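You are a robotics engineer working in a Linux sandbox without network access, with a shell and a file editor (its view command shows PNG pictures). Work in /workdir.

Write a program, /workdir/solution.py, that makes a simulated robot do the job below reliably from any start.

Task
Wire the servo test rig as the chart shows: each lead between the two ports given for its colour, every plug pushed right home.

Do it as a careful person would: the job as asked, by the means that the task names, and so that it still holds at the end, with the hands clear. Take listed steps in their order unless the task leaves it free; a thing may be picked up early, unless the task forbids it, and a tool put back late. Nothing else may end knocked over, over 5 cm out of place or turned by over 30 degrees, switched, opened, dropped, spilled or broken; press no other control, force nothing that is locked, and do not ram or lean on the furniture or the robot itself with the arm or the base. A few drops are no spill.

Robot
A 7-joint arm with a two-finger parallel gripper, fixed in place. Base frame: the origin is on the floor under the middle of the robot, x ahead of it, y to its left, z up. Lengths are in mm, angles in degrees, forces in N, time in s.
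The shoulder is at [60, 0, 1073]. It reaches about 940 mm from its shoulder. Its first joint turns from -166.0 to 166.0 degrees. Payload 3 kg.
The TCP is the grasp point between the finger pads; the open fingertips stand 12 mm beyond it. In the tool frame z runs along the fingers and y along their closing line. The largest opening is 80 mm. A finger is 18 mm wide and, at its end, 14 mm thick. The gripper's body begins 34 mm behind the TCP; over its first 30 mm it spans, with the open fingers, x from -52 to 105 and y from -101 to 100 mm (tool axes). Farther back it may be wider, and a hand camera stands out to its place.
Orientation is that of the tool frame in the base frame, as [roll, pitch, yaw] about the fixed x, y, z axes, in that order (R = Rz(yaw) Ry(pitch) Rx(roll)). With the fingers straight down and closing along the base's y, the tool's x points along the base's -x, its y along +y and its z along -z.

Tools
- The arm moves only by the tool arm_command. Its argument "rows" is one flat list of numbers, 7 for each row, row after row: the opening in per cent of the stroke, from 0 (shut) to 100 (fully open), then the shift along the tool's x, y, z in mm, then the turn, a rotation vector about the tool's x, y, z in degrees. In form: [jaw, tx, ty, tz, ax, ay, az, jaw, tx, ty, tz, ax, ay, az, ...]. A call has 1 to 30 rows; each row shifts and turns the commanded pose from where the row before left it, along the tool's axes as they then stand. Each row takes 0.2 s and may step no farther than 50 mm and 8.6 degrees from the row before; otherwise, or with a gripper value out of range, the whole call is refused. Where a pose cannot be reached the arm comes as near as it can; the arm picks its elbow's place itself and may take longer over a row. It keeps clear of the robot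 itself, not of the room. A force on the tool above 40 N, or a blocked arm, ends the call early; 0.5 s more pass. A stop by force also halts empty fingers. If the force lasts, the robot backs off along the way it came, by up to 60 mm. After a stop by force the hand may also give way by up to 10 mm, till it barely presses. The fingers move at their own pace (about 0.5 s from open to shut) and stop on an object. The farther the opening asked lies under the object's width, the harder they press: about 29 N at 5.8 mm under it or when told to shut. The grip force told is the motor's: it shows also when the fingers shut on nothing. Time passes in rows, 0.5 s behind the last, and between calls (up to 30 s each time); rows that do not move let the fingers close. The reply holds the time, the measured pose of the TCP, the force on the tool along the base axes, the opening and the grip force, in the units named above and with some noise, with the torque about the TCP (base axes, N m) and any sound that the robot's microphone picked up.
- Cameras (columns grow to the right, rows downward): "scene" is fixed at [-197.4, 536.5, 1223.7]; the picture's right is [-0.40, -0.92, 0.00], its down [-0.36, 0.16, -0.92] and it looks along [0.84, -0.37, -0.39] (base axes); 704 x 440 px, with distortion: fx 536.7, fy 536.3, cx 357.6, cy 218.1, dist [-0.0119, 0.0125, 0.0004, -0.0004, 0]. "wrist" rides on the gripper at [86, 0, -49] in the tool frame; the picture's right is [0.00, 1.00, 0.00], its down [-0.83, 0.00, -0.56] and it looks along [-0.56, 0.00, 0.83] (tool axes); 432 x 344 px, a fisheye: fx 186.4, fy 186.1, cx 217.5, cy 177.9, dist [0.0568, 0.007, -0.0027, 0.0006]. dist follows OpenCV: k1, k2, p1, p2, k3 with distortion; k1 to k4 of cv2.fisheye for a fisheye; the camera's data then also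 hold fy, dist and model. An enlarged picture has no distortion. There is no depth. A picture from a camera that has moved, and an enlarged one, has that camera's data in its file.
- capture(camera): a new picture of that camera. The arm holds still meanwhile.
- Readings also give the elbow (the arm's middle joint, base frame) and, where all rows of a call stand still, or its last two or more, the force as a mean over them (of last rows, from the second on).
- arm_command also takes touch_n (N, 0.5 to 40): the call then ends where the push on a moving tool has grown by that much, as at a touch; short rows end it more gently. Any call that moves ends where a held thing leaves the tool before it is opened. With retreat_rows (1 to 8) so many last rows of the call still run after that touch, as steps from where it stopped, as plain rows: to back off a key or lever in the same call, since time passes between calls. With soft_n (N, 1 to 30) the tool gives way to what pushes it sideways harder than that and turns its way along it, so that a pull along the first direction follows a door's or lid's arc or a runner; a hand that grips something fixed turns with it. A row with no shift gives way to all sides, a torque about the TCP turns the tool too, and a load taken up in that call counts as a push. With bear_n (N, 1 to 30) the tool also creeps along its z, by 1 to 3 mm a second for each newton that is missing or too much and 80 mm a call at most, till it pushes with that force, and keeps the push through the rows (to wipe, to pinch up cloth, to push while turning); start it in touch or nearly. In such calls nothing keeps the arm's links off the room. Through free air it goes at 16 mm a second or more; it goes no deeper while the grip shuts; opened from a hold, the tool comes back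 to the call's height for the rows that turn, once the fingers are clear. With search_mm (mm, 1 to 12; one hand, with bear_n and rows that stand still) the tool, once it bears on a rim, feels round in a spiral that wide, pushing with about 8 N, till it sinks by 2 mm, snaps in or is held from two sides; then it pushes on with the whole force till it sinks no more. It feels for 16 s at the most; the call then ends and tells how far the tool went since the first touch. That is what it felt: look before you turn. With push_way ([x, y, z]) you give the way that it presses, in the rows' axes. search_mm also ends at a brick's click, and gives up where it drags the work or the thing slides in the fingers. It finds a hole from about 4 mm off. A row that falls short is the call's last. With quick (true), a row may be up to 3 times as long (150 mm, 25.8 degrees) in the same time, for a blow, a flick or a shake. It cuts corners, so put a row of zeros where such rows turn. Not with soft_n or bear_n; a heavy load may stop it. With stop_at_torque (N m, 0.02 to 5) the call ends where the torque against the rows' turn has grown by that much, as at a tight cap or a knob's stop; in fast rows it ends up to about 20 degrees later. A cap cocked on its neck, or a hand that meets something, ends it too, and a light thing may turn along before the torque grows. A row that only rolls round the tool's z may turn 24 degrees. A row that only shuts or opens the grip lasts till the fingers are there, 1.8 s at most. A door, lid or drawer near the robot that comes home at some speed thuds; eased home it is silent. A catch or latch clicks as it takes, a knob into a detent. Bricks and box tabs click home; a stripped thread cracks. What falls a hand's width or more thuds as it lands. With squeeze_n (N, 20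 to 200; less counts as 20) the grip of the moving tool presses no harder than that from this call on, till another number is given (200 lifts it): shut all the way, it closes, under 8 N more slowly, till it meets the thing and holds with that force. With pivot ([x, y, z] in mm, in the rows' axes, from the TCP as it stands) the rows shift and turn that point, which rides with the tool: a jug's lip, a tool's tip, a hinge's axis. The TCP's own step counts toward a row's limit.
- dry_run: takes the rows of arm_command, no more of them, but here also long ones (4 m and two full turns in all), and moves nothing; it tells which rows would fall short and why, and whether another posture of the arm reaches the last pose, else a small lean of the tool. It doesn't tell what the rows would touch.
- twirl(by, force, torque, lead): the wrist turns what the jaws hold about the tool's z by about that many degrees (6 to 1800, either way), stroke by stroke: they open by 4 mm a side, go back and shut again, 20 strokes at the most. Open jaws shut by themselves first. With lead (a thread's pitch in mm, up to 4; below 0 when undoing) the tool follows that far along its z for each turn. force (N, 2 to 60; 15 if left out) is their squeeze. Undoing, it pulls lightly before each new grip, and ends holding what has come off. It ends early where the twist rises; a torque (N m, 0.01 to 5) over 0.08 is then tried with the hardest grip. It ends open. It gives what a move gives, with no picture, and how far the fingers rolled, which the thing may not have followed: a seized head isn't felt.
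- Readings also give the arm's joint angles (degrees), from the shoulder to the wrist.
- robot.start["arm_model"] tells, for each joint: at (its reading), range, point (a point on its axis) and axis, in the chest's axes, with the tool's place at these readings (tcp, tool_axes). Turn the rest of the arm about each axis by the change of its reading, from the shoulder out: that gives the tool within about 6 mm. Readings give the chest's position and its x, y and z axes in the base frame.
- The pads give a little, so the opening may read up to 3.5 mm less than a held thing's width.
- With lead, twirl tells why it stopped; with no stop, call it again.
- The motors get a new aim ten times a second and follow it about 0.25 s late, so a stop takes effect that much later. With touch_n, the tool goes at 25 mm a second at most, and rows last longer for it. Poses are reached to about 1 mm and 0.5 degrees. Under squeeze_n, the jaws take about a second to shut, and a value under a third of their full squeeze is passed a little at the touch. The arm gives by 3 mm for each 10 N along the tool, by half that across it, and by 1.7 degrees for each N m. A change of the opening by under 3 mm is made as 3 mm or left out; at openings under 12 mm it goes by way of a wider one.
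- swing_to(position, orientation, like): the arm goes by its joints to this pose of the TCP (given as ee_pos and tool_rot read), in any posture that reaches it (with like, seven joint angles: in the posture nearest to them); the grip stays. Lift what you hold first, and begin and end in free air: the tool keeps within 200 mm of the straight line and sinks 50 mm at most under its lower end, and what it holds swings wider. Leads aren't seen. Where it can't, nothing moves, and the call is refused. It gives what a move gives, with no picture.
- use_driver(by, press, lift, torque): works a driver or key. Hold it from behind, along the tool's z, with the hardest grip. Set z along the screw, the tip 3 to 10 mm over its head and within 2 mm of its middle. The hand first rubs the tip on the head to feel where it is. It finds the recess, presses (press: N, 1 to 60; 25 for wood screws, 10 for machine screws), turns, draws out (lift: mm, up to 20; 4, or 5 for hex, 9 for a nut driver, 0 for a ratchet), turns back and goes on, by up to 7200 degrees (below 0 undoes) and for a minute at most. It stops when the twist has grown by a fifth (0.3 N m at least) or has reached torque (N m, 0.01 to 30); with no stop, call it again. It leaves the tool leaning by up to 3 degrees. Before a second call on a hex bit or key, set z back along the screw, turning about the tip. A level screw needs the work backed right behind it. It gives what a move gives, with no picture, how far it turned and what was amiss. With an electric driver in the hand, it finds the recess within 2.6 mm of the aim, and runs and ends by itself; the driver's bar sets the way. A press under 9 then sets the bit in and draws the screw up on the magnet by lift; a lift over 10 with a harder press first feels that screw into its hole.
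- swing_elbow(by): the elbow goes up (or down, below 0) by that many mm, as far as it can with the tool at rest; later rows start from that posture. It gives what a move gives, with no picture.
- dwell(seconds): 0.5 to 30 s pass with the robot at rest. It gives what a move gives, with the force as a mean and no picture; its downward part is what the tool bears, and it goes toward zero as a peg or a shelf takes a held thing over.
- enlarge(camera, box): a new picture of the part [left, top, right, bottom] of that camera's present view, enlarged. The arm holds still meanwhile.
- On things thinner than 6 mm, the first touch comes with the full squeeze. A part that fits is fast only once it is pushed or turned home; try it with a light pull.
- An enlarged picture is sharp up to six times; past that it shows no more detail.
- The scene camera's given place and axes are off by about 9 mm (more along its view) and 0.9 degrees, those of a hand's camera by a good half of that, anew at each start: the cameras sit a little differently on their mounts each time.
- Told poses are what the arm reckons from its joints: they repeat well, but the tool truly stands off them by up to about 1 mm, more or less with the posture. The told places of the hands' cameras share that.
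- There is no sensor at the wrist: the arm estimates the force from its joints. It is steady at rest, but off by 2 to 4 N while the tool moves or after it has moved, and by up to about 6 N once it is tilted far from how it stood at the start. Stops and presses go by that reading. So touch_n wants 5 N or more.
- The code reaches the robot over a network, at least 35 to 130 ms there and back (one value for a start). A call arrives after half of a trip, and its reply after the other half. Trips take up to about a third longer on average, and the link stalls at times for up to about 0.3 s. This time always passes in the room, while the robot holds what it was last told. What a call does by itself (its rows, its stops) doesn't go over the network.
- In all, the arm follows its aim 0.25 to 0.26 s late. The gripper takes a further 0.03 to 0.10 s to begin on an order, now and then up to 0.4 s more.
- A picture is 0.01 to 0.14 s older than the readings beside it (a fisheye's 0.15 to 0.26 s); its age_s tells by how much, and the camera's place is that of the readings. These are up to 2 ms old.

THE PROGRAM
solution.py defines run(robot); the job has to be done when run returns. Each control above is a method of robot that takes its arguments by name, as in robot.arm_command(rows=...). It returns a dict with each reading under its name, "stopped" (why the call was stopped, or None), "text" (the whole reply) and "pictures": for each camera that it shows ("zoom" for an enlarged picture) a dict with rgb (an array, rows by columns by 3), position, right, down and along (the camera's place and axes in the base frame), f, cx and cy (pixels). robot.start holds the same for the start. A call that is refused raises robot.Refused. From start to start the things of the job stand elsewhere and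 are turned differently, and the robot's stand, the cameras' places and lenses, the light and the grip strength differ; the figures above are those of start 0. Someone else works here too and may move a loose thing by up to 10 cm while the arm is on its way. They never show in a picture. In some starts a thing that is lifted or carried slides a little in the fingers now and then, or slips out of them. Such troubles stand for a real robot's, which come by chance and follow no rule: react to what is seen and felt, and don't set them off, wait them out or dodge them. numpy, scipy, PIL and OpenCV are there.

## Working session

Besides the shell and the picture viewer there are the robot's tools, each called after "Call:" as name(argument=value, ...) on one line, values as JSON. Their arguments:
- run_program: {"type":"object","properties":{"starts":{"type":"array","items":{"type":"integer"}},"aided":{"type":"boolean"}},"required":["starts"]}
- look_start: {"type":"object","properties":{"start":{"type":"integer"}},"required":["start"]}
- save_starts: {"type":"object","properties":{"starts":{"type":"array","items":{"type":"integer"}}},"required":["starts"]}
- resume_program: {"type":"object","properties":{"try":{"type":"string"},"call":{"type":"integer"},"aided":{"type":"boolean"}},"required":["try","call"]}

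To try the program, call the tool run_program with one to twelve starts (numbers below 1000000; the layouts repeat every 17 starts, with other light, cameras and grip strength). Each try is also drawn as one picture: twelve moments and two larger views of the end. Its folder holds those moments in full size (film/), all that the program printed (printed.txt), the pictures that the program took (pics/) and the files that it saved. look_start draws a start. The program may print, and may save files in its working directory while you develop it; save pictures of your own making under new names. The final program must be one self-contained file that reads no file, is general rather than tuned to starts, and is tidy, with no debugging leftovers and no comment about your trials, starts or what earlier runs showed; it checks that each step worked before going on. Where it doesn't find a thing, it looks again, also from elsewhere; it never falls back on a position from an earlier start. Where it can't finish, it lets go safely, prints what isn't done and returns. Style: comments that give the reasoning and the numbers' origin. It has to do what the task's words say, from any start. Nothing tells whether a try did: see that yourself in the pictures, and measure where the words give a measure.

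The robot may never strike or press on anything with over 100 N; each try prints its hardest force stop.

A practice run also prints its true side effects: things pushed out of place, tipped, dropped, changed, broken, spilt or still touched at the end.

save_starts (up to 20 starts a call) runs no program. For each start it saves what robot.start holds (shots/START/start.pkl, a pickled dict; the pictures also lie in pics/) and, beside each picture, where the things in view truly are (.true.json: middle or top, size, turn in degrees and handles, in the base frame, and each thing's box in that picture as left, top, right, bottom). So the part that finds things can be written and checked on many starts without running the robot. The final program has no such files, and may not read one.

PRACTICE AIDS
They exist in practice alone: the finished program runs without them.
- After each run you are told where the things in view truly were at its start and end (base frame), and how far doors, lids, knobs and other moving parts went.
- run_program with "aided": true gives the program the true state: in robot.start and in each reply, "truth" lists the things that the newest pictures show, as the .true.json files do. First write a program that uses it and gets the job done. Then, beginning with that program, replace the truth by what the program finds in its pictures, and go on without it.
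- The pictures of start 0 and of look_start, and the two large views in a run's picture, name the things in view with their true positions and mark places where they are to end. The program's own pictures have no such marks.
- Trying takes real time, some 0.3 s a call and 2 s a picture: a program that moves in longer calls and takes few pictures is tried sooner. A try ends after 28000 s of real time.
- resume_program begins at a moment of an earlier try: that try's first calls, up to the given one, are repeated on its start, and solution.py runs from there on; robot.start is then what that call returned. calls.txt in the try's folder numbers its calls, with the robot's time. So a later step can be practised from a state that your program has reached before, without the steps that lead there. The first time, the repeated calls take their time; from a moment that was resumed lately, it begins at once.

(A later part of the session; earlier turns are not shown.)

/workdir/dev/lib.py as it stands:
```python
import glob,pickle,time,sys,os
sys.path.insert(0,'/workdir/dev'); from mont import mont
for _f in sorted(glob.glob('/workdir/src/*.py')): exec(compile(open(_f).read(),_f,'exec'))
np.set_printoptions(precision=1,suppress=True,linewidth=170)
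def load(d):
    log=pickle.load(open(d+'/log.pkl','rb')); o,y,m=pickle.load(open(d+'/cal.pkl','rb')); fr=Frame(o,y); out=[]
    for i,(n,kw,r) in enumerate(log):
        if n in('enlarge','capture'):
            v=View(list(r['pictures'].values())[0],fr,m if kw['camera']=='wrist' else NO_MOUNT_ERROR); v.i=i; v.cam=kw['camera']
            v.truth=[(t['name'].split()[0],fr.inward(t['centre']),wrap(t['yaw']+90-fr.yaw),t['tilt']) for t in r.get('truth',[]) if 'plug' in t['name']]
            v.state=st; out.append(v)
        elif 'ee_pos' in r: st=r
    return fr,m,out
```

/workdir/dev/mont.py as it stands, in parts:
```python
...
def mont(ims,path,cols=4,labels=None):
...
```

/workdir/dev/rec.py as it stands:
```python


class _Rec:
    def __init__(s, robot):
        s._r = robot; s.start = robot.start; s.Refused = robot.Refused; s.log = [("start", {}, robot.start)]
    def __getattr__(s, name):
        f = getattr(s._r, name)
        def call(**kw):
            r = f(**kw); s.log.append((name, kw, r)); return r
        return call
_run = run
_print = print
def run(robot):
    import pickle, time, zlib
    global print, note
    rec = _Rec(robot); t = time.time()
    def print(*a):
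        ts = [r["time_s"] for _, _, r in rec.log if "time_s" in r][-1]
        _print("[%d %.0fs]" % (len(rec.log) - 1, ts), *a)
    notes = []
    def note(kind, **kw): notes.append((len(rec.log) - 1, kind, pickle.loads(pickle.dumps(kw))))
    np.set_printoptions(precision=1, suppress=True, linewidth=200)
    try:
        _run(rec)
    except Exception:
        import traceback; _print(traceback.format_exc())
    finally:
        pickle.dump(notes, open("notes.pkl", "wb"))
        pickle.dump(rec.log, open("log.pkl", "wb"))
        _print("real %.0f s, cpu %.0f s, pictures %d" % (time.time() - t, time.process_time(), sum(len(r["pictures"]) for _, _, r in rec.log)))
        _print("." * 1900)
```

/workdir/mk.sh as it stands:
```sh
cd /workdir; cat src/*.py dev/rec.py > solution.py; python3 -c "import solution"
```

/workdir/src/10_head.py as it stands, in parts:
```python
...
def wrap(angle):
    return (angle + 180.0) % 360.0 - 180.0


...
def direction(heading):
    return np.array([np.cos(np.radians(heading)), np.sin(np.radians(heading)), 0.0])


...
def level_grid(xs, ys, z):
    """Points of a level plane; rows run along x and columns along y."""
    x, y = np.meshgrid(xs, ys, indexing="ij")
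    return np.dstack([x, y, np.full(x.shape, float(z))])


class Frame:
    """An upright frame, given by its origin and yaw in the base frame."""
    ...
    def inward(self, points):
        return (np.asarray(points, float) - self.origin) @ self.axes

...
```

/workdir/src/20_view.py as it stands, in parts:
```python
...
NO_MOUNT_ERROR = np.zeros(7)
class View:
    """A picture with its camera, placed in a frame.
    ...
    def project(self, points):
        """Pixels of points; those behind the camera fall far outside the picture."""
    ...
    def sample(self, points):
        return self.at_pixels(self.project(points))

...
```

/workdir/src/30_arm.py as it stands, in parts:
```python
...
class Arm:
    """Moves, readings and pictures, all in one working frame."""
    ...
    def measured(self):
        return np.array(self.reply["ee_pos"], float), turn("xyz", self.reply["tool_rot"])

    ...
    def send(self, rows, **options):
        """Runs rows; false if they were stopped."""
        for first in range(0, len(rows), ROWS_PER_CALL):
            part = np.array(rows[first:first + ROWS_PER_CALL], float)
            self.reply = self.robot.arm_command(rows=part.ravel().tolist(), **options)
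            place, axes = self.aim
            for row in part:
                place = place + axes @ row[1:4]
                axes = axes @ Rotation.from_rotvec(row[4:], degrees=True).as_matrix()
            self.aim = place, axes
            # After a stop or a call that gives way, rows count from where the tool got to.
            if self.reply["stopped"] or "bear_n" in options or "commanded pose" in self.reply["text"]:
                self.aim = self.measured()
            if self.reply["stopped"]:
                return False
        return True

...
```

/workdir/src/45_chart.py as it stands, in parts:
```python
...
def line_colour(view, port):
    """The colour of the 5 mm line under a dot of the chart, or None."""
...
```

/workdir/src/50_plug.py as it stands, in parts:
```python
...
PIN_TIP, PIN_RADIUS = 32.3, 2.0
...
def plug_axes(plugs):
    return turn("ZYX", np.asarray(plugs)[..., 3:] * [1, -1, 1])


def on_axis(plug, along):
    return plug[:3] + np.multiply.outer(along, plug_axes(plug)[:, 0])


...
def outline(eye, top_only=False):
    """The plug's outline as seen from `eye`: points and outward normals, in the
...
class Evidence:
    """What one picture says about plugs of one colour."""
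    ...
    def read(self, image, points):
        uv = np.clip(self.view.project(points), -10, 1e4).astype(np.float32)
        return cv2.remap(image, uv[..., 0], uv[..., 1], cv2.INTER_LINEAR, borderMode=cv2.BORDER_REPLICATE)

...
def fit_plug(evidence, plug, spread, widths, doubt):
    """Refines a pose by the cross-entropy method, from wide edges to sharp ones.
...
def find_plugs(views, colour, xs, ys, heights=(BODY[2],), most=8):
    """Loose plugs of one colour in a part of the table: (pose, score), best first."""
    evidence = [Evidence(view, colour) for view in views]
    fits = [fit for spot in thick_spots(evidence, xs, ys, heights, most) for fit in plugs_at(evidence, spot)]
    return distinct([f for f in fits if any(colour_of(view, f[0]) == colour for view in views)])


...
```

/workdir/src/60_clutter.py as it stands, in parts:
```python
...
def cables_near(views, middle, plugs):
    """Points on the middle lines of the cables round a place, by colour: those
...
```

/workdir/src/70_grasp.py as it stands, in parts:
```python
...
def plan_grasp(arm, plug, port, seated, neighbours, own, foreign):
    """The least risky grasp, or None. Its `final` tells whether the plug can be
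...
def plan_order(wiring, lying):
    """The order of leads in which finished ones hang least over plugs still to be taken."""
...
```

```bash
cd /workdir && python3 - <<'E'
p='/workdir/src/30_arm.py'; s=open(p).read()
old=s[s.index("            place, axes = self.aim\n            for row in part:"):s.index("            if self.reply[\"stopped\"]:\n                return False")]
new='''            way = [self.aim]
            for row in part:
                place, axes = way[-1]
                way += [(place + axes @ step[1:4], axes @ Rotation.from_rotvec(step[4:], degrees=True).as_matrix())
                        for step in np.linspace(0, 1, 41)[1:, None] * row]
            # The next rows count from the end of these; after a touch, from as far along
            # them as the tool got; after other stops and presses, from where the tool is.
            place, axes = self.measured()
            if "on the row's line" in self.reply["text"]:
                self.aim = min(way, key=lambda w: np.sum((w[0] - place) ** 2) + 1e3 * np.sum((w[1] - axes) ** 2))
            elif self.reply["stopped"] or "bear_n" in options or "commanded pose" in self.reply["text"]:
                self.aim = place, axes
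            else:
                self.aim = way[-1]
'''
s=s.replace(old,new); open(p,'w').write(s)
E
cat > dev/t7.py <<'E'
import sys; sys.path.insert(0,'/workdir/dev')
from lib import *
for d in sorted(glob.glob('/workdir/runs/005_*')):
    fr,m,vs=load(d)
    print([line_colour(vs[9 if p<5 else 10],p) for p in range(12)])
d='/workdir/runs/005_start16'; fr,m,vs=load(d)
log=pickle.load(open(d+'/log.pkl','rb'))
class R: start=log[0][2]
arm=Arm(R); arm.frame=fr
g=vs[11:13]; c=g[0].place+[10,0,0]
p=find_plugs(g,'green',c[0]+np.arange(-20,21.),c[1]+np.arange(-20,21.))[0][0]
t=time.time(); cb=cables_near(g,p[:3],[('green',p)]); print({k:(len(v),v[:,2].max(initial=0)) for k,v in cb.items()},time.time()-t)
own=cb.pop('green'); G=plan_grasp(arm,p,8,{1,2},[],own,np.concatenate(list(cb.values()))); print(vars(G),time.time()-t)
print(plan_order(dict(green=[8,9],red=[1,2]),dict(green=[p,p],red=[p])))
E
python3 dev/t7.py; sh mk.sh
```

```text
[None, 'red', 'red', 'white', 'white', None, 'yellow', 'blue', 'green', 'green', 'blue', None]
[None, 'red', 'red', 'white', 'white', None, 'yellow', 'blue', 'green', 'green', 'blue', None]
[None, 'red', 'red', 'white', 'white', None, 'yellow', 'blue', 'green', 'green', 'blue', None]
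[None, 'red', 'red', 'white', 'white', None, 'yellow', 'blue', 'green', 'green', 'blue', None]
[None, 'red', 'red', 'white', 'white', None, 'yellow', 'blue', 'green', 'green', 'blue', None]
[None, 'red', 'red', 'white', 'white', None, 'yellow', 'blue', 'green', 'green', 'blue', None]
[None, 'red', 'red', 'white', 'white', None, 'yellow', 'blue', 'green', 'green', 'blue', None]
[None, 'red', 'red', 'white', 'white', None, 'yellow', 'blue', 'green', 'green', 'blue', None]
[None, 'red', 'red', 'white', 'white', None, 'yellow', 'blue', 'green', 'green', 'blue', None]
[None, 'red', 'red', 'white', 'white', None, 'yellow', 'blue', 'green', 'green', 'blue', None]
[None, 'red', 'red', 'white', 'white', None, 'yellow', 'blue', 'green', 'green', 'blue', None]
[None, 'red', 'red', 'white', 'white', None, 'yellow', 'blue', 'green', 'green', 'blue', None]
{'red': (0, np.float64(0.0)), 'yellow': (414, np.float64(63.3)), 'green': (277, np.float64(45.3)), 'blue': (0, np.float64(0.0)), 'black': (251, np.float64(34.8)), 'white': (13, np.float64(64.8))} 0.3898751735687256
{'plug': array([-180.8,  265.3,    6.2,    1.3,   -1.5,    0.6]), 'along': 16, 'askew': 0, 'floor': 4.5, 'contact': array([-164.8,  265.7,    5.8]), 'hand': array([-164.8,  265.7,   16.5,    1.3,    0. ]), 'by_body': np.True_, 'gap': np.float64(19.124815393150772), 'sweep': array([0., 0., 0.]), 'cost': np.float64(10.141138837116017), 'final': False} 1.0846211910247803
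('green', 'red')
```

Call:
run_program(starts=[0,3,16,2], aided=true)

```text
start 0: the program ran to its end; ended at 581 s after 367 calls; force stops 0; side effects: none; picture: runs/006_start0/film.png
truly, at the start (base frame, mm): green test lead middle [336.0, 365.0, 742.0]; green test plug middle [396.0, 484.0, 746.0], turned -36.0 degrees; green test plug middle [433.0, 457.0, 746.0], turned -36.0 degrees; red test lead middle [359.0, 255.0, 742.0]; red test plug middle [420.0, 370.0, 746.0], turned -38.0 degrees; red test plug middle [457.0, 341.0, 746.0], turned -38.0 degrees; yellow test lead middle [475.0, 144.0, 742.0]; yellow test plug middle [525.0, 268.0, 746.0], turned -32.0 degrees; yellow test plug middle [564.0, 243.0, 746.0], turned -32.0 degrees; black test lead middle [585.0, 104.0, 744.0]; black test plug middle [631.0, 228.0, 746.0], turned -30.0 degrees; black test plug middle [668.0, 202.0, 746.0], turned -29.0 degrees; white test lead middle [615.0, 60.0, 742.0]; white test plug middle [698.0, 163.0, 746.0], turned -44.0 degrees; white test plug middle [728.0, 130.0, 746.0], turned -49.0 degrees; blue test lead middle [681.0, -88.0, 742.0]
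truly, at the end (base frame, mm): green test lead middle [336.0, 365.0, 742.0]; green test plug middle [396.0, 484.0, 746.0], turned -36.0 degrees; green test plug middle [433.0, 457.0, 746.0], turned -36.0 degrees; red test lead middle [359.0, 255.0, 742.0]; red test plug middle [420.0, 370.0, 746.0], turned -38.0 degrees; red test plug middle [457.0, 341.0, 746.0], turned -38.0 degrees; yellow test lead middle [447.0, 171.0, 742.0]; yellow test plug middle [527.0, 269.0, 746.0], turned -45.0 degrees; yellow test plug middle [560.0, 248.0, 746.0], turned -59.0 degrees; black test lead middle [551.0, 174.0, 742.0]; black test plug middle [667.0, 241.0, 746.0], turned -67.0 degrees; black test plug middle [673.0, 202.0, 746.0], turned -59.0 degrees; white test lead middle [498.0, 150.0, 744.0]; white test plug middle [501.0, 308.0, 746.0], turned -28.0 degrees; white test plug middle [672.0, 129.0, 746.0], turned -93.0 degrees; blue test lead middle [681.0, -88.0, 742.0]
ow 11
[362 571s] close [('yellow', array([-104.4,   18.6,    5.8,  -14.1,   -0.3,   -0.5]), 0.7), ('yellow', array([-112.3,   54.9,    6.9,    1.5,   -1.5,   -2.1]), 0.67), ('black', array([-92.8,   2.3,   7.3, -20.8,   5.5,  -7.1]), 0.38), ('black', array([-102.1,   41.4,    4.8,  -10.2,    0.8,    0.2]), 0.33), ('white', array([-129.8,   33. ,    5. , -185.3,    1. ,   -0.5]), 0.37)]
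[362 571s] grasp -4 0 [-108.3   19.6   16.5  -14.1    0. ] floor 4.5 gap 19 cost 0.8 [0. 0. 0.] True
[364 577s] down [-0.5 -7.8 18.6] [1.  1.  1.6] None
[366 579s] seated []
real 553 s, cpu 102 s, pictures 125
............................................................................................................................................................................................................................................................................................................................................................................................................................................................................................................................................................................................................................................................................................................................................................................................................................................................................................................................................................................................................................................................................................................................................................................................................................................................................................................................................................................................................................................................................................................................................................................................................................................................................................................................................................................................................................................................................................................................................................................

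start 3: the program ran to its end; ended at 516 s after 337 calls; force stops 1, the hardest at 49 N; side effects: none; picture: runs/006_start3/film.png
truly, at the start (base frame, mm): green test lead middle [409.0, 1.0, 745.0]; green test plug middle [506.0, 86.0, 746.0], turned -63.0 degrees; green test plug middle [539.0, 48.0, 746.0], turned -63.0 degrees; red test lead middle [410.0, -30.0, 744.0]; red test plug middle [550.0, -13.0, 746.0], turned -90.0 degrees; red test plug middle [525.0, -58.0, 746.0], turned -82.0 degrees; yellow test lead middle [452.0, -97.0, 742.0]; yellow test plug middle [585.0, -97.0, 746.0], turned -100.0 degrees; yellow test plug middle [577.0, -142.0, 746.0], turned -100.0 degrees; black test lead middle [435.0, -217.0, 742.0]; black test plug middle [566.0, -213.0, 746.0], turned -99.0 degrees; black test plug middle [559.0, -258.0, 746.0], turned -99.0 degrees; white test lead middle [431.0, -315.0, 743.0]; white test plug middle [563.0, -326.0, 746.0], turned -108.0 degrees; white test plug middle [549.0, -370.0, 746.0], turned -108.0 degrees; blue test lead middle [341.0, -381.0, 742.0]
truly, at the end (base frame, mm): green test lead middle [409.0, 2.0, 745.0]; green test plug middle [506.0, 86.0, 746.0], turned -63.0 degrees; green test plug middle [539.0, 48.0, 746.0], turned -63.0 degrees; red test lead middle [410.0, -30.0, 744.0]; red test plug middle [550.0, -13.0, 746.0], turned -90.0 degrees; red test plug middle [525.0, -58.0, 746.0], turned -83.0 degrees; yellow test lead middle [452.0, -97.0, 742.0]; yellow test plug middle [585.0, -97.0, 746.0], turned -100.0 degrees; yellow test plug middle [577.0, -142.0, 746.0], turned -100.0 degrees; black test lead middle [505.0, -54.0, 764.0]; black test plug middle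 [610.0, 81.0, 783.0], turned -90.0 degrees; black test plug middle [610.0, -189.0, 783.0], turned -90.0 degrees; white test lead middle [458.0, -290.0, 743.0]; white test plug middle [576.0, -334.0, 746.0], turned -127.0 degrees; white test plug middle [558.0, -378.0, 746.0], turned -120.0 degrees; blue test lead middle [449.0, -292.0, 752.0]
  0.2   0. ] floor 2.0 gap 19 cost 0.0 [0. 0. 0.] True
[322 495s] down [ 6.3 -3.2 20.6] [ 0.7 -0.3  1.4] None
[326 499s] survey red [(array([-102.,  130.,    7.]), 0.76), (array([-77., 175.,   1.]), 0.76)]
[326 499s] ===== red 1
[332 506s] close [('red', array([-76. , 174.6,   6.6,   0.2,  -0.1,  -0.2]), 0.79), ('red', array([-100.9,  129.7,    6.7,    7.2,    0.2,   -0.4]), 0.72)]
[332 506s] grasp -4 0 [-80.  174.6  14.    0.2   0. ] floor 2.0 gap 19 cost 0.0 [0. 0. 0.] True
[334 512s] down [ 6.5 -2.6 21.1] [-0.7  1.1  1.2] None
[336 514s] seated [0, 5, 7]
real 480 s, cpu 88 s, pictures 115
...............................................................................................................................................................................................................................................................................................................................................................................................................................................................................................................................................................................................................................................................................................................................................................................................................................................................................................................................................................................................................................................................................................................................................................................................................................................................................................................................................................................................................................................................................................................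.............................................................................................................................................................................................................................................................................................................................................................................................................................................................

start 16: the program ran to its end; ended at 467 s after 323 calls; force stops 0; side effects: none; picture: runs/006_start16/film.png
truly, at the start (base frame, mm): green test lead middle [221.0, 365.0, 742.0]; green test plug middle [295.0, 475.0, 746.0], turned -44.0 degrees; green test plug middle [328.0, 443.0, 746.0], turned -44.0 degrees; red test lead middle [336.0, 192.0, 741.0]; red test plug middle [412.0, 297.0, 746.0], turned -47.0 degrees; red test plug middle [444.0, 265.0, 746.0], turned -47.0 degrees; yellow test lead middle [353.0, 445.0, 743.0]; yellow test plug middle [465.0, 516.0, 746.0], turned -72.0 degrees; yellow test plug middle [480.0, 472.0, 746.0], turned -72.0 degrees; black test lead middle [454.0, 276.0, 742.0]; black test plug middle [536.0, 377.0, 746.0], turned -49.0 degrees; black test plug middle [566.0, 342.0, 746.0], turned -49.0 degrees; white test lead middle [521.0, 233.0, 742.0]; white test plug middle [628.0, 312.0, 746.0], turned -64.0 degrees; white test plug middle [648.0, 271.0, 746.0], turned -64.0 degrees; blue test lead middle [544.0, 51.0, 742.0]
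truly, at the end (base frame, mm): green test lead middle [221.0, 365.0, 742.0]; green test plug middle [295.0, 475.0, 746.0], turned -44.0 degrees; green test plug middle [328.0, 443.0, 746.0], turned -44.0 degrees; red test lead middle [343.0, 266.0, 743.0]; red test plug middle [380.0, 388.0, 746.0], turned -29.0 degrees; red test plug middle [403.0, 381.0, 747.0], turned -19.0 degrees; yellow test lead middle [353.0, 445.0, 743.0]; yellow test plug middle [465.0, 516.0, 746.0], turned -72.0 degrees; yellow test plug middle [480.0, 472.0, 746.0], turned -72.0 degrees; black test lead middle [395.0, 416.0, 755.0]; black test plug middle [410.0, 595.0, 783.0], turned -45.0 degrees; black test plug middle [561.0, 337.0, 746.0], turned -91.0 degrees; white test lead middle [521.0, 233.0, 742.0]; white test plug middle [628.0, 312.0, 746.0], turned -64.0 degrees; white test plug middle [648.0, 271.0, 746.0], turned -64.0 degrees; blue test lead middle [544.0, 51.0, 742.0]
survey red [(array([-171.,  121.,   26.]), 0.8), (array([-182.,  142.,   16.]), 0.78), (array([-372.,   53., -110.]), 0.43)]
[312 450s] ===== red 1
[318 456s] close [('red', array([-171. ,  120.9,    7.3,   26.1,   -3.1,   -1.5]), 0.81), ('red', array([-182.3,  142.2,    6.5,   15.8,   -0.2,   -1. ]), 0.77), ('black', array([-192.9,  128. ,    8.1, -167.7,    3.3,   -0.7]), 0.37)]
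[318 456s] grasp -4 0 [-186.2  141.1   14.    15.8    0. ] floor 2.0 gap 19 cost 12.0 [0. 0. 0.] True
[320 463s] down [ 6.  -5.2 23.7] [-0.2 -0.4 -0.5] None
[322 465s] seated [0]
real 419 s, cpu 103 s, pictures 111
............................................................................................................................................................................................................................................................................................................................................................................................................................................................................................................................................................................................................................................................................................................................................................................................................................................................................................................................................................................................................................................................................................................................................................................................................................................................................................................................................................................................................................................................................................................................................................................................................................................................................................................................................................................................................................................................................................................................................................................

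start 2: the program ran to its end; ended at 567 s after 374 calls; force stops 0; side effects: none; picture: runs/006_start2/film.png
truly, at the start (base frame, mm): green test lead middle [405.0, 339.0, 742.0]; green test plug middle [432.0, 469.0, 746.0], turned -22.0 degrees; green test plug middle [475.0, 452.0, 746.0], turned -22.0 degrees; red test lead middle [393.0, 256.0, 745.0]; red test plug middle [471.0, 364.0, 746.0], turned -45.0 degrees; red test plug middle [521.0, 299.0, 750.0], turned -62.0 degrees; yellow test lead middle [502.0, 270.0, 742.0]; yellow test plug middle [624.0, 324.0, 746.0], turned -73.0 degrees; yellow test plug middle [635.0, 278.0, 746.0], turned -76.0 degrees; black test lead middle [566.0, 158.0, 742.0]; black test plug middle [680.0, 221.0, 746.0], turned -71.0 degrees; black test plug middle [695.0, 177.0, 746.0], turned -71.0 degrees; white test lead middle [743.0, 5.0, 742.0]; white test plug middle [739.0, 136.0, 746.0], turned -10.0 degrees; white test plug middle [784.0, 133.0, 746.0], turned -9.0 degrees; blue test lead middle [714.0, -21.0, 745.0]
truly, at the end (base frame, mm): green test lead middle [640.0, 181.0, 757.0]; green test plug middle [460.0, 320.0, 749.0], turned 43.0 degrees; green test plug middle [845.0, 159.0, 783.0], turned -45.0 degrees; red test lead middle [407.0, 234.0, 745.0]; red test plug middle [500.0, 317.0, 746.0], turned -62.0 degrees; red test plug middle [520.0, 300.0, 750.0], turned -49.0 degrees; yellow test lead middle [502.0, 270.0, 742.0]; yellow test plug middle [624.0, 324.0, 746.0], turned -74.0 degrees; yellow test plug middle [635.0, 278.0, 746.0], turned -76.0 degrees; black test lead middle [566.0, 158.0, 742.0]; black test plug middle [680.0, 221.0, 746.0], turned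 -71.0 degrees; black test plug middle [695.0, 177.0, 746.0], turned -71.0 degrees; white test lead middle [743.0, 5.0, 742.0]; white test plug middle [739.0, 136.0, 746.0], turned -10.0 degrees; white test plug middle [784.0, 133.0, 746.0], turned -9.0 degrees; blue test lead middle [714.0, -21.0, 745.0]
([ -75., -173.,   37.]), 0.67), (array([-105., -139.,   36.]), 0.64), (array([-366.,  177.,   81.]), 0.64)]
[363 551s] ===== white 3
[369 558s] close [('black', array([-108.1,  -76. ,    5.3,  -26. ,    0.1,    2. ]), 0.35), ('white', array([ -76.2, -173.9,    6.2,   36.5,    0.1,    3.2]), 0.58), ('white', array([-105.4, -139.4,    5.2,   35.2,   -0.4,  -11.1]), 0.51)]
[369 558s] grasp -4 0 [-109.3 -142.2   14.7   35.2    5. ] floor 2.0 gap 21 cost 2.2 [-21.7   3.7   0. ] True
[371 563s] down [-16.2   1.7  17.4] [ 0.4 -0.1  1.7] None
[373 565s] seated [9]
real 505 s, cpu 107 s, pictures 137
......................................................................................................................................................................................................................................................................................................................................................................................................................................................................................................................................................................................................................................................................................................................................................................................................................................................................................................................................................................................................................................................................................................................................................................................................................................................................................................................................................................................................................................................................................................................................................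......................................................................................................................................................................................................................................................................................................................................................................................................................
```

```bash
cd /workdir && grep -v '^\.\.\.' runs/006_start3/printed.txt | grep -v close | cut -c1-200 | head -70; cat > dev/calls.py <<'E'
import sys,pickle,numpy as np
np.set_printoptions(precision=1,suppress=True,linewidth=200)
log=pickle.load(open('/workdir/runs/'+sys.argv[1]+'/log.pkl','rb'))
for i in range(int(sys.argv[2]),int(sys.argv[3])+1):
    n,kw,r=log[i]
    if n!='arm_command': print(i,n,kw); continue
    rows=np.reshape(kw['rows'],(-1,7))
    print(i,r['time_s'],len(rows),rows[:,1:].sum(0),{k:v for k,v in kw.items() if k not in('rows','push_way')},r['ee_pos'],r['tool_rot'],r['force'],r['opening'],[k+':'+str(r[k])[:150] for k in r if k not in('time_s','ee_pos','tool_rot','force','torque','opening','finger_force','joint angles','elbow','chest position','chest axes','text','pictures','truth','stopped','mean force')], *([r['joint angles']] if len(sys.argv)>4 else []))
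E
```

```text
[2 4s] match 10.064884846042615 [10.7  8.8  0. ] -1.0
[12 17s] cal 5 [ 620.8 -187.8  739.6] 0.0 [ -0.3   0.4 -12.2   0.4   0.1   0.    0.1] 0.1
[15 20s] chart ['black', 'red', 'red', 'white', 'white', 'black', 'yellow', 'blue', 'green', 'green', 'blue', 'yellow']
[21 33s] survey red [(array([-102.,  130.,    7.]), 0.77), (array([-77., 175.,  -1.]), 0.77), (array([-166.,  121.,   -1.]), 0.38)]
[21 33s] survey yellow [(array([-41.,  92., -11.]), 0.84), (array([-49.,  47.,  -8.]), 0.81), (array([-236.,  130.,   24.]), 0.38)]
[21 33s] survey green [(array([-86., 234.,  25.]), 0.64), (array([-120.,  273.,   25.]), 0.63)]
[21 33s] survey blue [(array([-159., -161.,    4.]), 0.77), (array([-156., -206.,    5.]), 0.73)]
[21 33s] survey black [(array([-60., -24.,  -8.]), 0.78), (array([-67., -70.,  -9.]), 0.78), (array([-367.,  393., -171.]), 0.52)]
[21 33s] survey white [(array([ -62., -137.,  -19.]), 0.77), (array([ -76., -180.,  -18.]), 0.75), (array([-368., -191.,  -82.]), 0.48)]
[21 33s] order ('black', 'blue', 'yellow', 'white', 'green', 'red')
[23 37s] survey black [(array([-67., -70.,  -8.]), 0.78), (array([-61., -24.,  -8.]), 0.77), (array([-249.,  -43.,  169.]), 0.44)]
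[23 37s] ===== black 0
[29 44s] grasp -4 0 [-63.4 -23.8  14.   -8.2   0. ] floor 2.0 gap 19 cost 0.0 [0. 0. 0.] True
[32 51s] down [-0.5  0.5  0.1] [-0.5  0.8 -1.1] None
[33 52s] shut 11.1 36.2 [-0.6  0.8 -1.1]
[34 56s] lifted True 11.1 [ 1.2 -0.1  0.4]
[37 74s] held [ 3.4 -0.  -0.9  0.  -0.8  0. ] 0.61
[38 75s] aligned [-2.1  0.1  0.8] 0.5
[39 77s] entered 3.5 [3.5 0.2 0.4] [-2.4 -0.2  0.7] True
[40 81s] search 20.2 [20.2 -0.1 -1.3] [-8.4 -0.8  0.8] snap stopped in row 10: it sank and bears again, or is held from two sides; the commanded pose is now the measured one
[44 85s] seated? black 0 [ 2.9 -0.2  0.1  0.   0.  -1.4] 0.75
[46 88s] survey black [(array([-101.,  -11.,  -57.]), 0.78), (array([-182.,  123.,  122.]), 0.46)]
[46 88s] ===== black 5
[52 95s] grasp -4 0 [-103.    -7.2   14.7  -58.9    5. ] floor 2.0 gap 20 cost 0.0 [0. 0. 0.] True
[55 103s] down [ 0.1 -1.3 -0.3] [0.9 0.8 0.6] None
[56 104s] shut 11.1 36.1 [0.7 0.6 0.4]
[57 108s] lifted True 11.1 [-0.5  0.1  0.8]
[60 114s] held [ 0.9  0.3  0.1  0.  -1.1  0. ] 0.61
[61 116s] aligned [ 0.8 -1.3 -0.2] 5.3
[62 118s] entered 8.1 [ 8.1 -0.2 -1.4] [-2.8  3.6  0.9] False
[63 120s] bear 20.3 [20.3 -0.  -1.2] [-15.8   4.9   4. ] snap None
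[67 123s] seated? black 5 [ 8.  -0.9  0.1  0.   0.   0.3] 0.66
[69 126s] survey blue [(array([-156., -206.,    4.]), 0.75), (array([-159., -160.,    4.]), 0.74)]
[69 126s] ===== blue 7
[75 133s] grasp -4 0 [-162.9 -160.9   14.     4.3    0. ] floor 2.0 gap 19 cost 0.0 [0. 0. 0.] True
[78 140s] down [ 0.8 -0.3  2.4] [0.5 0.8 2.7] stopped in row 5: the force on the tool changed by as much as was asked; the commanded pose now lies on the row's line, as far along as the tool got
[79 141s] shut 11.1 36.1 [0.4 1.6 5.2]
[80 144s] lifted True 11.1 [0.5 1.6 0.3]
[83 154s] held [ 1.2  0.3 -3.1  0.  -0.8  0. ] 0.74
[84 155s] aligned [-0.1 -0.6  0.2] 1.1
[85 157s] entered 6.6 [ 6.6  0.2 -1.3] [-2.4  2.5 -2.5] False
[86 159s] bear 19.5 [19.5 -0.1 -0.8] [-16.8   5.3   1.6] snap None
[90 164s] seated? blue 7 [ 1.7  0.1 -0.1  0.   0.   0.5] 0.83
[92 166s] survey blue [(array([-128., -227.,  -37.]), 0.73), (array([  10.,  -75., -176.]), 0.72)]
[92 166s] ===== blue 10
[98 173s] grasp -4 0 [-130.6 -224.4   14.   -37.4    0. ] floor 2.0 gap 19 cost 0.0 [0. 0. 0.] True
[100 179s] down [ 8.8 -0.3 23.3] [-0.1 -0.3  0.5] None
[104 183s] survey blue [(array([-128., -226.,  -37.]), 0.73), (array([  10.,  -74., -175.]), 0.72)]
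[104 183s] ===== blue 10
[110 190s] grasp -4 0 [-130.6 -224.3   14.   -37.3    0. ] floor 2.0 gap 19 cost 0.0 [0. 0. 0.] True
[112 196s] down [ 9.1 -1.3 23. ] [ 0.3 -0.5 -0.3] None
[116 200s] survey blue [(array([  10.,  -74., -176.]), 0.74), (array([-128., -226.,  -37.]), 0.73)]
[116 200s] ===== blue 10
[122 207s] grasp -4 0 [-19.1 -89.   49.2  -0.2   0. ] floor 37.2 gap 19 cost 1.0 [0. 0. 0.] True
[124 212s] down [ 7.7 -1.3 26.6] [ 1.5 -0.5  0.7] None
[128 216s] survey yellow [(array([-49.,  47.,  -9.]), 0.82), (array([-41.,  92.,  -9.]), 0.81)]
[128 216s] ===== yellow 11
[134 224s] grasp -4 0 [-53.9  47.5  15.4  -9.4  10. ] floor 2.0 gap 19 cost 0.2 [0. 0. 0.] True
[136 229s] down [ 7.9 -1.1 23.4] [-1.4  1.5  0.1] None
[140 234s] survey yellow [(array([-49.,  47.,  -9.]), 0.82), (array([-41.,  92.,  -9.]), 0.81)]
[140 234s] ===== yellow 11
[146 241s] grasp -4 0 [-54.1  47.3  15.4  -9.5  10. ] floor 2.0 gap 19 cost 0.2 [0. 0. 0.] True
[148 246s] down [ 8.4 -2.2 23.6] [-0.1  2.3  0.1] None
[152 250s] survey yellow [(array([-49.,  46.,  -9.]), 0.82), (array([-42.,  92.,  -9.]), 0.81), (array([ -75.,   95., -181.]), 0.45)]
[152 250s] ===== yellow 11
[158 258s] grasp -4 0 [-54.   47.5  15.4  -9.4  10. ] floor 2.0 gap 19 cost 0.2 [0. 0. 0.] True
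[160 263s] down [ 8.1 -2.3 23.3] [-0.8  0.5  2.8] None
[164 267s] survey yellow [(array([-49.,  47.,  -9.]), 0.82), (array([-41.,  92.,  -9.]), 0.81)]
[164 267s] ===== yellow 11
[170 274s] grasp -4 0 [-54.   47.4  15.4  -9.4  10. ] floor 2.0 gap 19 cost 0.2 [0. 0. 0.] True
```

```bash
cd /workdir && python3 dev/calls.py 006_start3 93 102 j; python3 dev/calls.py 006_start3 28 44; python3 dev/calls.py 006_start3 61 67
```

```text
93 169.3 8 [-153.1   14.1  123.4    0.   -12.    -0. ] {} [585.1, -359.3, 851.6] [-179.7, 1.1, 180.0] [0.3, 0.5, 0.2] 79.9 ["joints allow a turn about the tool's z of:[180.0, -210.0]", 'stops so far:1, the hardest at 49 N'] [-22.3, 32.3, -12.7, 108.5, 11.2, 39.3, -41.8]
94 enlarge {'camera': 'wrist', 'box': [84, 6, 212, 125]}
95 171.2 6 [   0. -110.    0.    0.    0.    0.] {} [584.4, -469.8, 852.0] [-179.7, 1.1, 180.0] [0.2, 0.3, -0.6] 79.9 ["joints allow a turn about the tool's z of:[190.0, -190.0]", 'stops so far:1, the hardest at 49 N'] [-31.4, 42.6, -12.6, 90.0, 12.2, 47.7, -49.0]
96 enlarge {'camera': 'wrist', 'box': [224, 7, 352, 126]}
97 173.1 6 [80. 55. 20. -0.  0. -0.] {} [504.8, -414.8, 830.8] [-179.7, 1.1, 180.0] [0.2, 0.0, -0.8] 79.9 ["joints allow a turn about the tool's z of:[200.0, -200.0]", 'stops so far:1, the hardest at 49 N'] [-30.2, 31.0, -12.9, 114.9, 12.6, 34.5, -51.6]
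98 enlarge {'camera': 'wrist', 'box': [157, 107, 280, 218]}
99 177.6 5 [ 6.8  0.5 -0.   0.  -0.  37.4] {} [498.7, -412.3, 830.2] [179.7, 1.1, 142.7] [0.0, -0.4, -1.3] 18.9 ["joints allow a turn about the tool's z of:[160.0, -240.0]", 'stops so far:1, the hardest at 49 N'] [-23.4, 31.3, -19.8, 116.0, 18.7, 34.5, -18.6]
100 178.8 3 [ 0.  0. 53.  0. -0.  0.] {} [498.9, -412.4, 776.9] [179.8, 1.0, 142.9] [-0.1, -0.3, 0.5] 18.9 ["joints allow a turn about the tool's z of:[160.0, -240.0]", 'stops so far:1, the hardest at 49 N'] [-25.7, 38.0, -16.7, 114.2, 21.5, 29.7, -20.7]
101 179.8 1 [0. 0. 0. 0. 0. 0.] {} [498.7, -412.4, 777.0] [179.8, 1.0, 142.4] [0.3, -0.2, 1.2] 27.0 ["joints allow a turn about the tool's z of:[160.0, -240.0]", 'stops so far:1, the hardest at 49 N'] [-25.6, 38.0, -16.8, 114.2, 21.6, 29.7, -20.3]
102 181.0 3 [ -0.    0.  -50.7   0.   -0.    0. ] {} [498.5, -412.5, 828.1] [179.8, 1.1, 142.4] [2.0, 1.4, -0.3] 27.0 ["joints allow a turn about the tool's z of:[160.0, -240.0]", 'stops so far:1, the hardest at 49 N'] [-23.6, 31.5, -19.6, 116.0, 18.7, 34.3, -18.3]
28 44.1 6 [80. 55. 20. -0. -0. -0.] {} [558.1, -212.2, 830.5] [-179.9, -0.1, 179.9] [-1.3, 1.0, -0.2] 79.9 ["joints allow a turn about the tool's z of:[180.0, -220.0]"]
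29 enlarge {'camera': 'wrist', 'box': [159, 125, 276, 230]}
30 47.9 2 [ 2.1  0.4 -0.   0.  -0.   8.2] {} [556.6, -211.0, 830.3] [-179.9, -0.1, 171.7] [0.6, 2.3, -0.6] 19.2 ["joints allow a turn about the tool's z of:[170.0, -230.0]"]
31 49.1 3 [-0.   0.  53.5 -0.   0.  -0. ] {} [556.3, -211.5, 776.4] [-179.9, -0.1, 171.8] [-0.4, 0.8, 0.7] 19.2 ["joints allow a turn about the tool's z of:[170.0, -230.0]"]
32 50.7 5 [-0.   0.  22.9 -0.  -0.   0. ] {'touch_n': 10.0} [556.9, -211.1, 753.7] [-179.9, -0.1, 171.8] [-0.5, 0.8, -1.1] 19.2 ["joints allow a turn about the tool's z of:[170.0, -230.0]"]
33 51.7 1 [0. 0. 0. 0. 0. 0.] {} [556.9, -211.1, 753.7] [-179.9, -0.1, 171.8] [-0.6, 0.8, -1.1] 11.1 ["joints allow a turn about the tool's z of:[170.0, -230.0]"]
34 55.5 16 [ 12.   0. -74.   0.  -0.   0.] {'touch_n': 10.0} [543.7, -209.1, 828.4] [-179.9, -0.1, 171.8] [1.2, -0.1, 0.4] 11.1 ["joints allow a turn about the tool's z of:[170.0, -230.0]"]
35 72.6 22 [ -1.2 285.   36.4   0.    0.3  -8.2] {'touch_n': 10.0} [567.2, 81.6, 792.1] [-180.0, -0.1, 179.8] [-1.8, 0.8, 0.8] 11.1 ["joints allow a turn about the tool's z of:[150.0, -260.0]"]
36 73.6 2 [0. 0. 0. 0. 0. 0.] {} [567.1, 81.8, 791.6] [-180.0, -0.2, 179.9] [-2.0, 0.8, 0.3] 11.1 ["joints allow a turn about the tool's z of:[150.0, -260.0]"]
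37 enlarge {'camera': 'wrist', 'box': [173, 216, 262, 291]}
38 74.7 2 [-7.5 -0.1 -0.9 -0.  -0.8  0. ] {} [573.9, 81.3, 792.6] [179.9, 0.4, 179.9] [-0.5, 1.5, 1.4] 11.1 ["joints allow a turn about the tool's z of:[150.0, -260.0]"]
39 77.0 7 [-14.    0.    0.1   0.    0.   -0. ] {'touch_n': 8} [584.5, 81.4, 792.2] [179.9, 0.3, 179.9] [-2.4, -0.2, 0.7] 11.1 ["joints allow a turn about the tool's z of:[150.0, -260.0]", "stopped in row 7:the force on the tool changed by as much as was asked; the commanded pose now lies on the row's line, as far along as the tool got"]
40 81.1 10 [0. 0. 0. 0. 0. 0.] {'bear_n': 25.0, 'search_mm': 5} [601.2, 81.1, 790.5] [-179.8, -0.2, 180.0] [-1.6, -1.0, 0.9] 11.1 ["joints allow a turn about the tool's z of:[150.0, -260.0]", 'the tool went since the first touch:[15.8, -0.4, -0.9]', 'heard:snap', 'stopped in row 10:it sank and bears again, or is held from two sides; the commanded pose is now the measured one']
41 82.1 1 [0. 0. 0. 0. 0. 0.] {} [602.1, 81.4, 789.6] [-179.8, -0.2, 180.0] [0.4, -0.2, 1.9] 19.2 ["joints allow a turn about the tool's z of:[150.0, -260.0]"]
42 83.1 2 [  0.1  -0.1 -37.1  -0.2  -0.   -0. ] {} [601.4, 81.5, 827.0] [-179.8, -0.2, 180.0] [0.4, 0.8, 2.0] 19.2 ["joints allow a turn about the tool's z of:[150.0, -260.0]"]
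43 84.7 5 [-33.2   0.  -27.5   0.   -0.2  -0. ] {} [635.0, 80.7, 854.1] [-179.8, -0.2, 180.0] [-0.7, 0.7, 1.0] 19.2 ["joints allow a turn about the tool's z of:[150.0, -250.0]"]
44 enlarge {'camera': 'wrist', 'box': [179, 103, 251, 180]}
61 115.5 2 [-9.7 -0.9  0.8  0.  -1.1 -0. ] {} [578.6, -190.4, 790.7] [-179.8, 5.1, -179.9] [0.3, 2.4, 1.0] 11.1 ["joints allow a turn about the tool's z of:[180.0, -230.0]"]
62 117.7 8 [-13.9   0.    1.3  -0.   -0.   -0. ] {'touch_n': 8} [590.9, -189.3, 789.5] [-179.9, 4.9, -179.7] [-2.8, 3.6, 0.9] 11.1 ["joints allow a turn about the tool's z of:[180.0, -230.0]"]
63 119.9 8 [0. 0. 0. 0. 0. 0.] {'bear_n': 25.0} [603.1, -189.1, 789.7] [179.9, 4.5, -179.9] [-24.9, 5.1, 6.1] 11.1 ["joints allow a turn about the tool's z of:[180.0, -230.0]", 'heard:snap']
64 121.3 1 [0. 0. 0. 0. 0. 0.] {} [603.3, -189.2, 789.6] [179.9, 4.5, -179.9] [1.2, -0.3, 0.5] 19.2 ["joints allow a turn about the tool's z of:[180.0, -230.0]"]
65 122.3 2 [ -3.    0.  -37.8   0.1  -0.   -0. ] {} [611.1, -190.5, 827.9] [-179.8, 5.1, -179.9] [1.8, -0.1, 0.3] 19.2 ["joints allow a turn about the tool's z of:[180.0, -230.0]"]
66 123.4 5 [-32.9   0.2 -25.5   0.    4.5   0.1] {} [613.2, -190.6, 830.6] [179.9, -0.8, 180.0] [-0.2, 1.9, 1.0] 19.2 ["joints allow a turn about the tool's z of:[170.0, -230.0]", 'stops so far:1, the hardest at 49 N', 'stopped in row 3:the force on the tool passed its limit at 49 N (the readings are from after the stop); the commanded pose is now the measured one']
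67 enlarge {'camera': 'wrist', 'box': [179, 145, 251, 218]}
```

```bash
cd /workdir && cat >> dev/lib.py <<'E'
def note(*a,**k): pass
class Run:
    def __init__(s,d):
        d=d if d.startswith('/') else '/workdir/runs/'+d
        s.d=d; s.name=d.split('/')[-1].replace('_start','/'); s.log=pickle.load(open(d+'/log.pkl','rb')); s.notes=pickle.load(open(d+'/notes.pkl','rb'))
        c=[k for i,n,k in s.notes if n=='cal'][0]; s.frame=Frame(c['origin'],c['yaw']); s.mount=c['mount']
    def view(s,i):
        n,kw,r=s.log[i]; fr=s.frame
        v=View(list(r['pictures'].values())[0],fr,s.mount if kw['camera']=='wrist' else NO_MOUNT_ERROR)
        v.truth=[(t['name'].split()[0],fr.inward(t['centre'])-4.2*direction(t['yaw']+90-fr.yaw),wrap(t['yaw']+90-fr.yaw),t['tilt']) for t in r.get('truth',[]) if 'plug' in t['name']]
        return v
    def views_before(s,i,n):
        return [s.view(j) for j in [j for j in range(i+1) if s.log[j][0]=='enlarge'][-n:]]
    def of(s,kind): return [(i,k) for i,n,k in s.notes if n==kind]
    def arm(s):
        class R: start=s.log[0][2]
        a=Arm(R); a.frame=s.frame; a.mount=s.mount; return a
def runs(pat): return (Run(d) for p in pat.split(',') for d in sorted(glob.glob('/workdir/runs/'+p+('' if 'start' in p else '_*'))) if os.path.exists(d+'/notes.pkl'))
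def draw(v,p,top=False,im=None,col=(255,0,255)):
    if im is None: im=np.ascontiguousarray(v.rgb[...,::-1])
    ax=plug_axes(p)
    pts,_=outline((v.place-p[:3])@ax,top)
    for u in v.project(np.r_[p[:3]+pts@ax.T,on_axis(p,[PIN_TIP])]): cv2.circle(im,tuple(np.round(u).astype(int).tolist()),1,col,-1)
    return im
def half(im,f=.5): return cv2.resize(im,None,fx=f,fy=f,interpolation=cv2.INTER_AREA)
E
cat > dev/sheld.py <<'E'
import sys; sys.path.insert(0,'/workdir/dev')
from lib import *
ims=[];lab=[]
for r in runs(sys.argv[1]):
    for i,k in r.of(sys.argv[2]):
        if len(sys.argv)>3 and k['colour'] not in sys.argv[3]: continue
        v=r.view(i); p=k['plug']; T=[t for t in v.truth if t[0]==k['colour']]
        t=min(T,key=lambda t:np.linalg.norm(t[1]-p[:3])) if T else None
        print(r.name,i,k['colour'],'%.2f'%k['score'],p, *(('fit-true',p[:3]-t[1],'exp-true',k.get('expected',p)[:3]-t[1],t[2].round(),t[3]) if t else ()))
        ims.append(half(draw(v,p,k['colour']=='white'),.75)); lab.append(r.name+' %d'%i)
mont(ims[:12],'/workdir/v/a.png',4,lab)
E
python3 dev/sheld.py 006 seated;  python3 dev/sheld.py 006 held
```

```text
006/16 44 black 0.77 [-13.7 269.1  43.1   0.    0.   -0.2] fit-true [1.3 0.8 0.9] exp-true [1.3 0.8 0.9] -0.0 90
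006/2 49 green 0.78 [ -14.7 -196.9   42.9    0.     0.    -2.8] fit-true [0.6 0.6 0.8] exp-true [0.6 0.6 0.8] 0.0 90
006/3 44 black 0.75 [-13.4 268.8  43.1   0.    0.   -1.4] fit-true [ 1.6  0.  -0.3] exp-true [ 1.6  0.  -0.3] -0.0 90
006/3 67 black 0.66 [-8.3 -1.9 43.1  0.   0.   0.3] fit-true [ 6.7 -0.6 -0.3] exp-true [ 6.7 -0.6 -0.3] -0.0 90
006/3 90 blue 0.83 [-14.6 -88.9  42.9   0.    0.    0.5]
006/0 37 white 0.50 [-47.5 103.9  33.2   0.   -2.1   0. ] fit-true [  1.3   0.6 -11.2] exp-true [ 0.1 -0.2 -0.7] -0.0 91
006/0 64 white 0.56 [-50.4 102.3  36.9   0.   -2.    0. ] fit-true [-1.6  0.5 -8.4] exp-true [ 2.5 -0.5 -2.3] -0.0 91
006/16 37 black 0.53 [-43.  270.7  42.9   0.    0.4   0. ] fit-true [ 4.5  1.1 -1.2] exp-true [-0.3 -0.2  0.3] -0.0 90
006/2 42 green 0.71 [ -45.9 -195.9   43.3    0.    -0.     0. ] fit-true [2.6 0.8 0.1] exp-true [-0.2  0.2  0.5] 0.0 90
006/3 37 black 0.61 [-46.3 269.6  42.8   0.   -0.8   0. ] fit-true [ 2.7 -0.2 -1.7] exp-true [-0.7 -0.2 -0.7] -0.0 90
006/3 60 black 0.61 [-46.3  -1.6  43.1   0.   -1.1   0. ] fit-true [ 2.7  0.6 -1.3] exp-true [ 1.8  0.3 -1.4] -0.0 90
006/3 83 blue 0.74 [-47.5 -89.4  40.6  -0.   -0.8   0. ]
```

View /workdir/v/a.png

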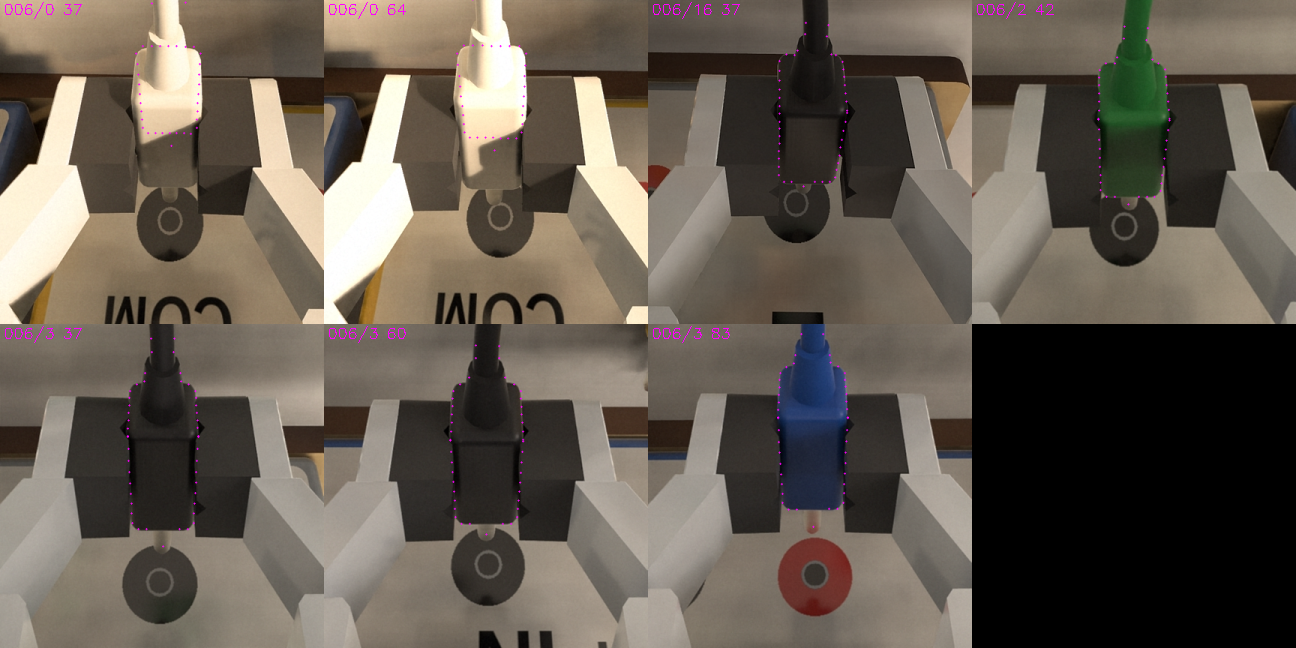

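```bash
cd /workdir && cat > dev/t8.py <<'E'
import sys; sys.path.insert(0,'/workdir/dev')
from lib import *
# mean residual (mm, outward) of the outline per model part
import collections
def resid(v,p,c):
    e=Evidence(v,c); ax=plug_axes(p); pts,n=outline((v.place-p[:3])@ax)
    t=np.arange(-1.5,1.51,.05); prof=e.read(e.image,p[:3]+(pts[:,None]+t[:,None]*n[:,None])@ax.T)
    g=-ndimage.gaussian_filter1d(prof,3,axis=1,order=1)
    return pts,n,t[g.argmax(1)]
for kind in('inspect','held'):
  acc=collections.defaultdict(list)
  for r in runs('006'):
    seen=set()
    for i,k in r.of(kind):
        c=k['colour']
        if c in('white','black') or (c,round(k['plug'][1]/9)) in seen: continue
        seen.add((c,round(k['plug'][1]/9)))
        for v in r.views_before(i,3 if kind=='inspect' else 1):
            p0=k['plug'].copy()
            if kind=='inspect':
                if abs(p0[2]-6)>1.5: continue
                p0[2]=6; p0[4:]=0; sp=np.diag([1,1,1,1,1,1.])[[0,1,3]]
            else: p0=k['expected'].copy(); sp=np.diag([1,1,2,1,1,1.])[[1,2]]
            p,s=fit_plug([Evidence(v,c)],p0,sp,(1,1,.6,.4,.3,.3),lambda P:0*P[:,0])
            for q,n,d in zip(*resid(v,p,c)):
                if q[0]<-15.5: acc['round%d'%round(q[0])].append(d)
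                elif abs(n[0])<1e-6: acc['side '+('flat' if abs(n[2])<.2 else 'slant')].append(d)
                elif abs(n[1])<1e-6: acc[('front' if q[0]>0 else 'rear')+(' flat' if abs(n[2])<.2 else ' slant')].append(d)
                else: acc['vert'].append(d)
  print(kind,{k:(len(v),round(float(np.median(v)),2)) for k,v in sorted(acc.items())})
r=Run('006_start3'); i,k=[x for x in r.of('inspect') if x[1]['colour']=='red'][0]; v=r.views_before(i,3)[0]; p=k['plug']
g=level_grid(np.arange(-40,38,.08),np.arange(-10,10,.08),0).transpose(1,0,2)@plug_axes(p).T+p[:3]
im=v.sample(g)[...,::-1].astype(np.uint8).copy()
for x in range(-40,38,5): cv2.line(im,(int((x+40)/.08),0),(int((x+40)/.08),30),(0,0,0)); cv2.putText(im,str(x),(int((x+40)/.08),14),0,.4,(0,0,0))
cv2.imwrite('v/a.png',im)
E
python3 dev/t8.py
```

```text
inspect {'front flat': (88, -0.15), 'front slant': (123, -0.3), 'rear flat': (60, -0.1), 'rear slant': (44, -0.37), 'round-16': (68, -0.2), 'round-18': (102, -0.1), 'round-20': (102, -0.1), 'round-22': (102, -0.07), 'round-24': (102, -0.1), 'round-26': (102, 0.05), 'round-29': (102, 0.0), 'round-32': (102, 0.0), 'side flat': (189, -0.15), 'side slant': (729, -0.3), 'vert': (671, -0.2)}
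held {'front slant': (9, -0.2), 'rear slant': (5, -0.55), 'round-22': (2, 0.03), 'round-24': (4, -0.02), 'round-29': (4, 0.08), 'round-32': (4, 0.08), 'side flat': (36, -0.3), 'vert': (28, -0.15)}
```

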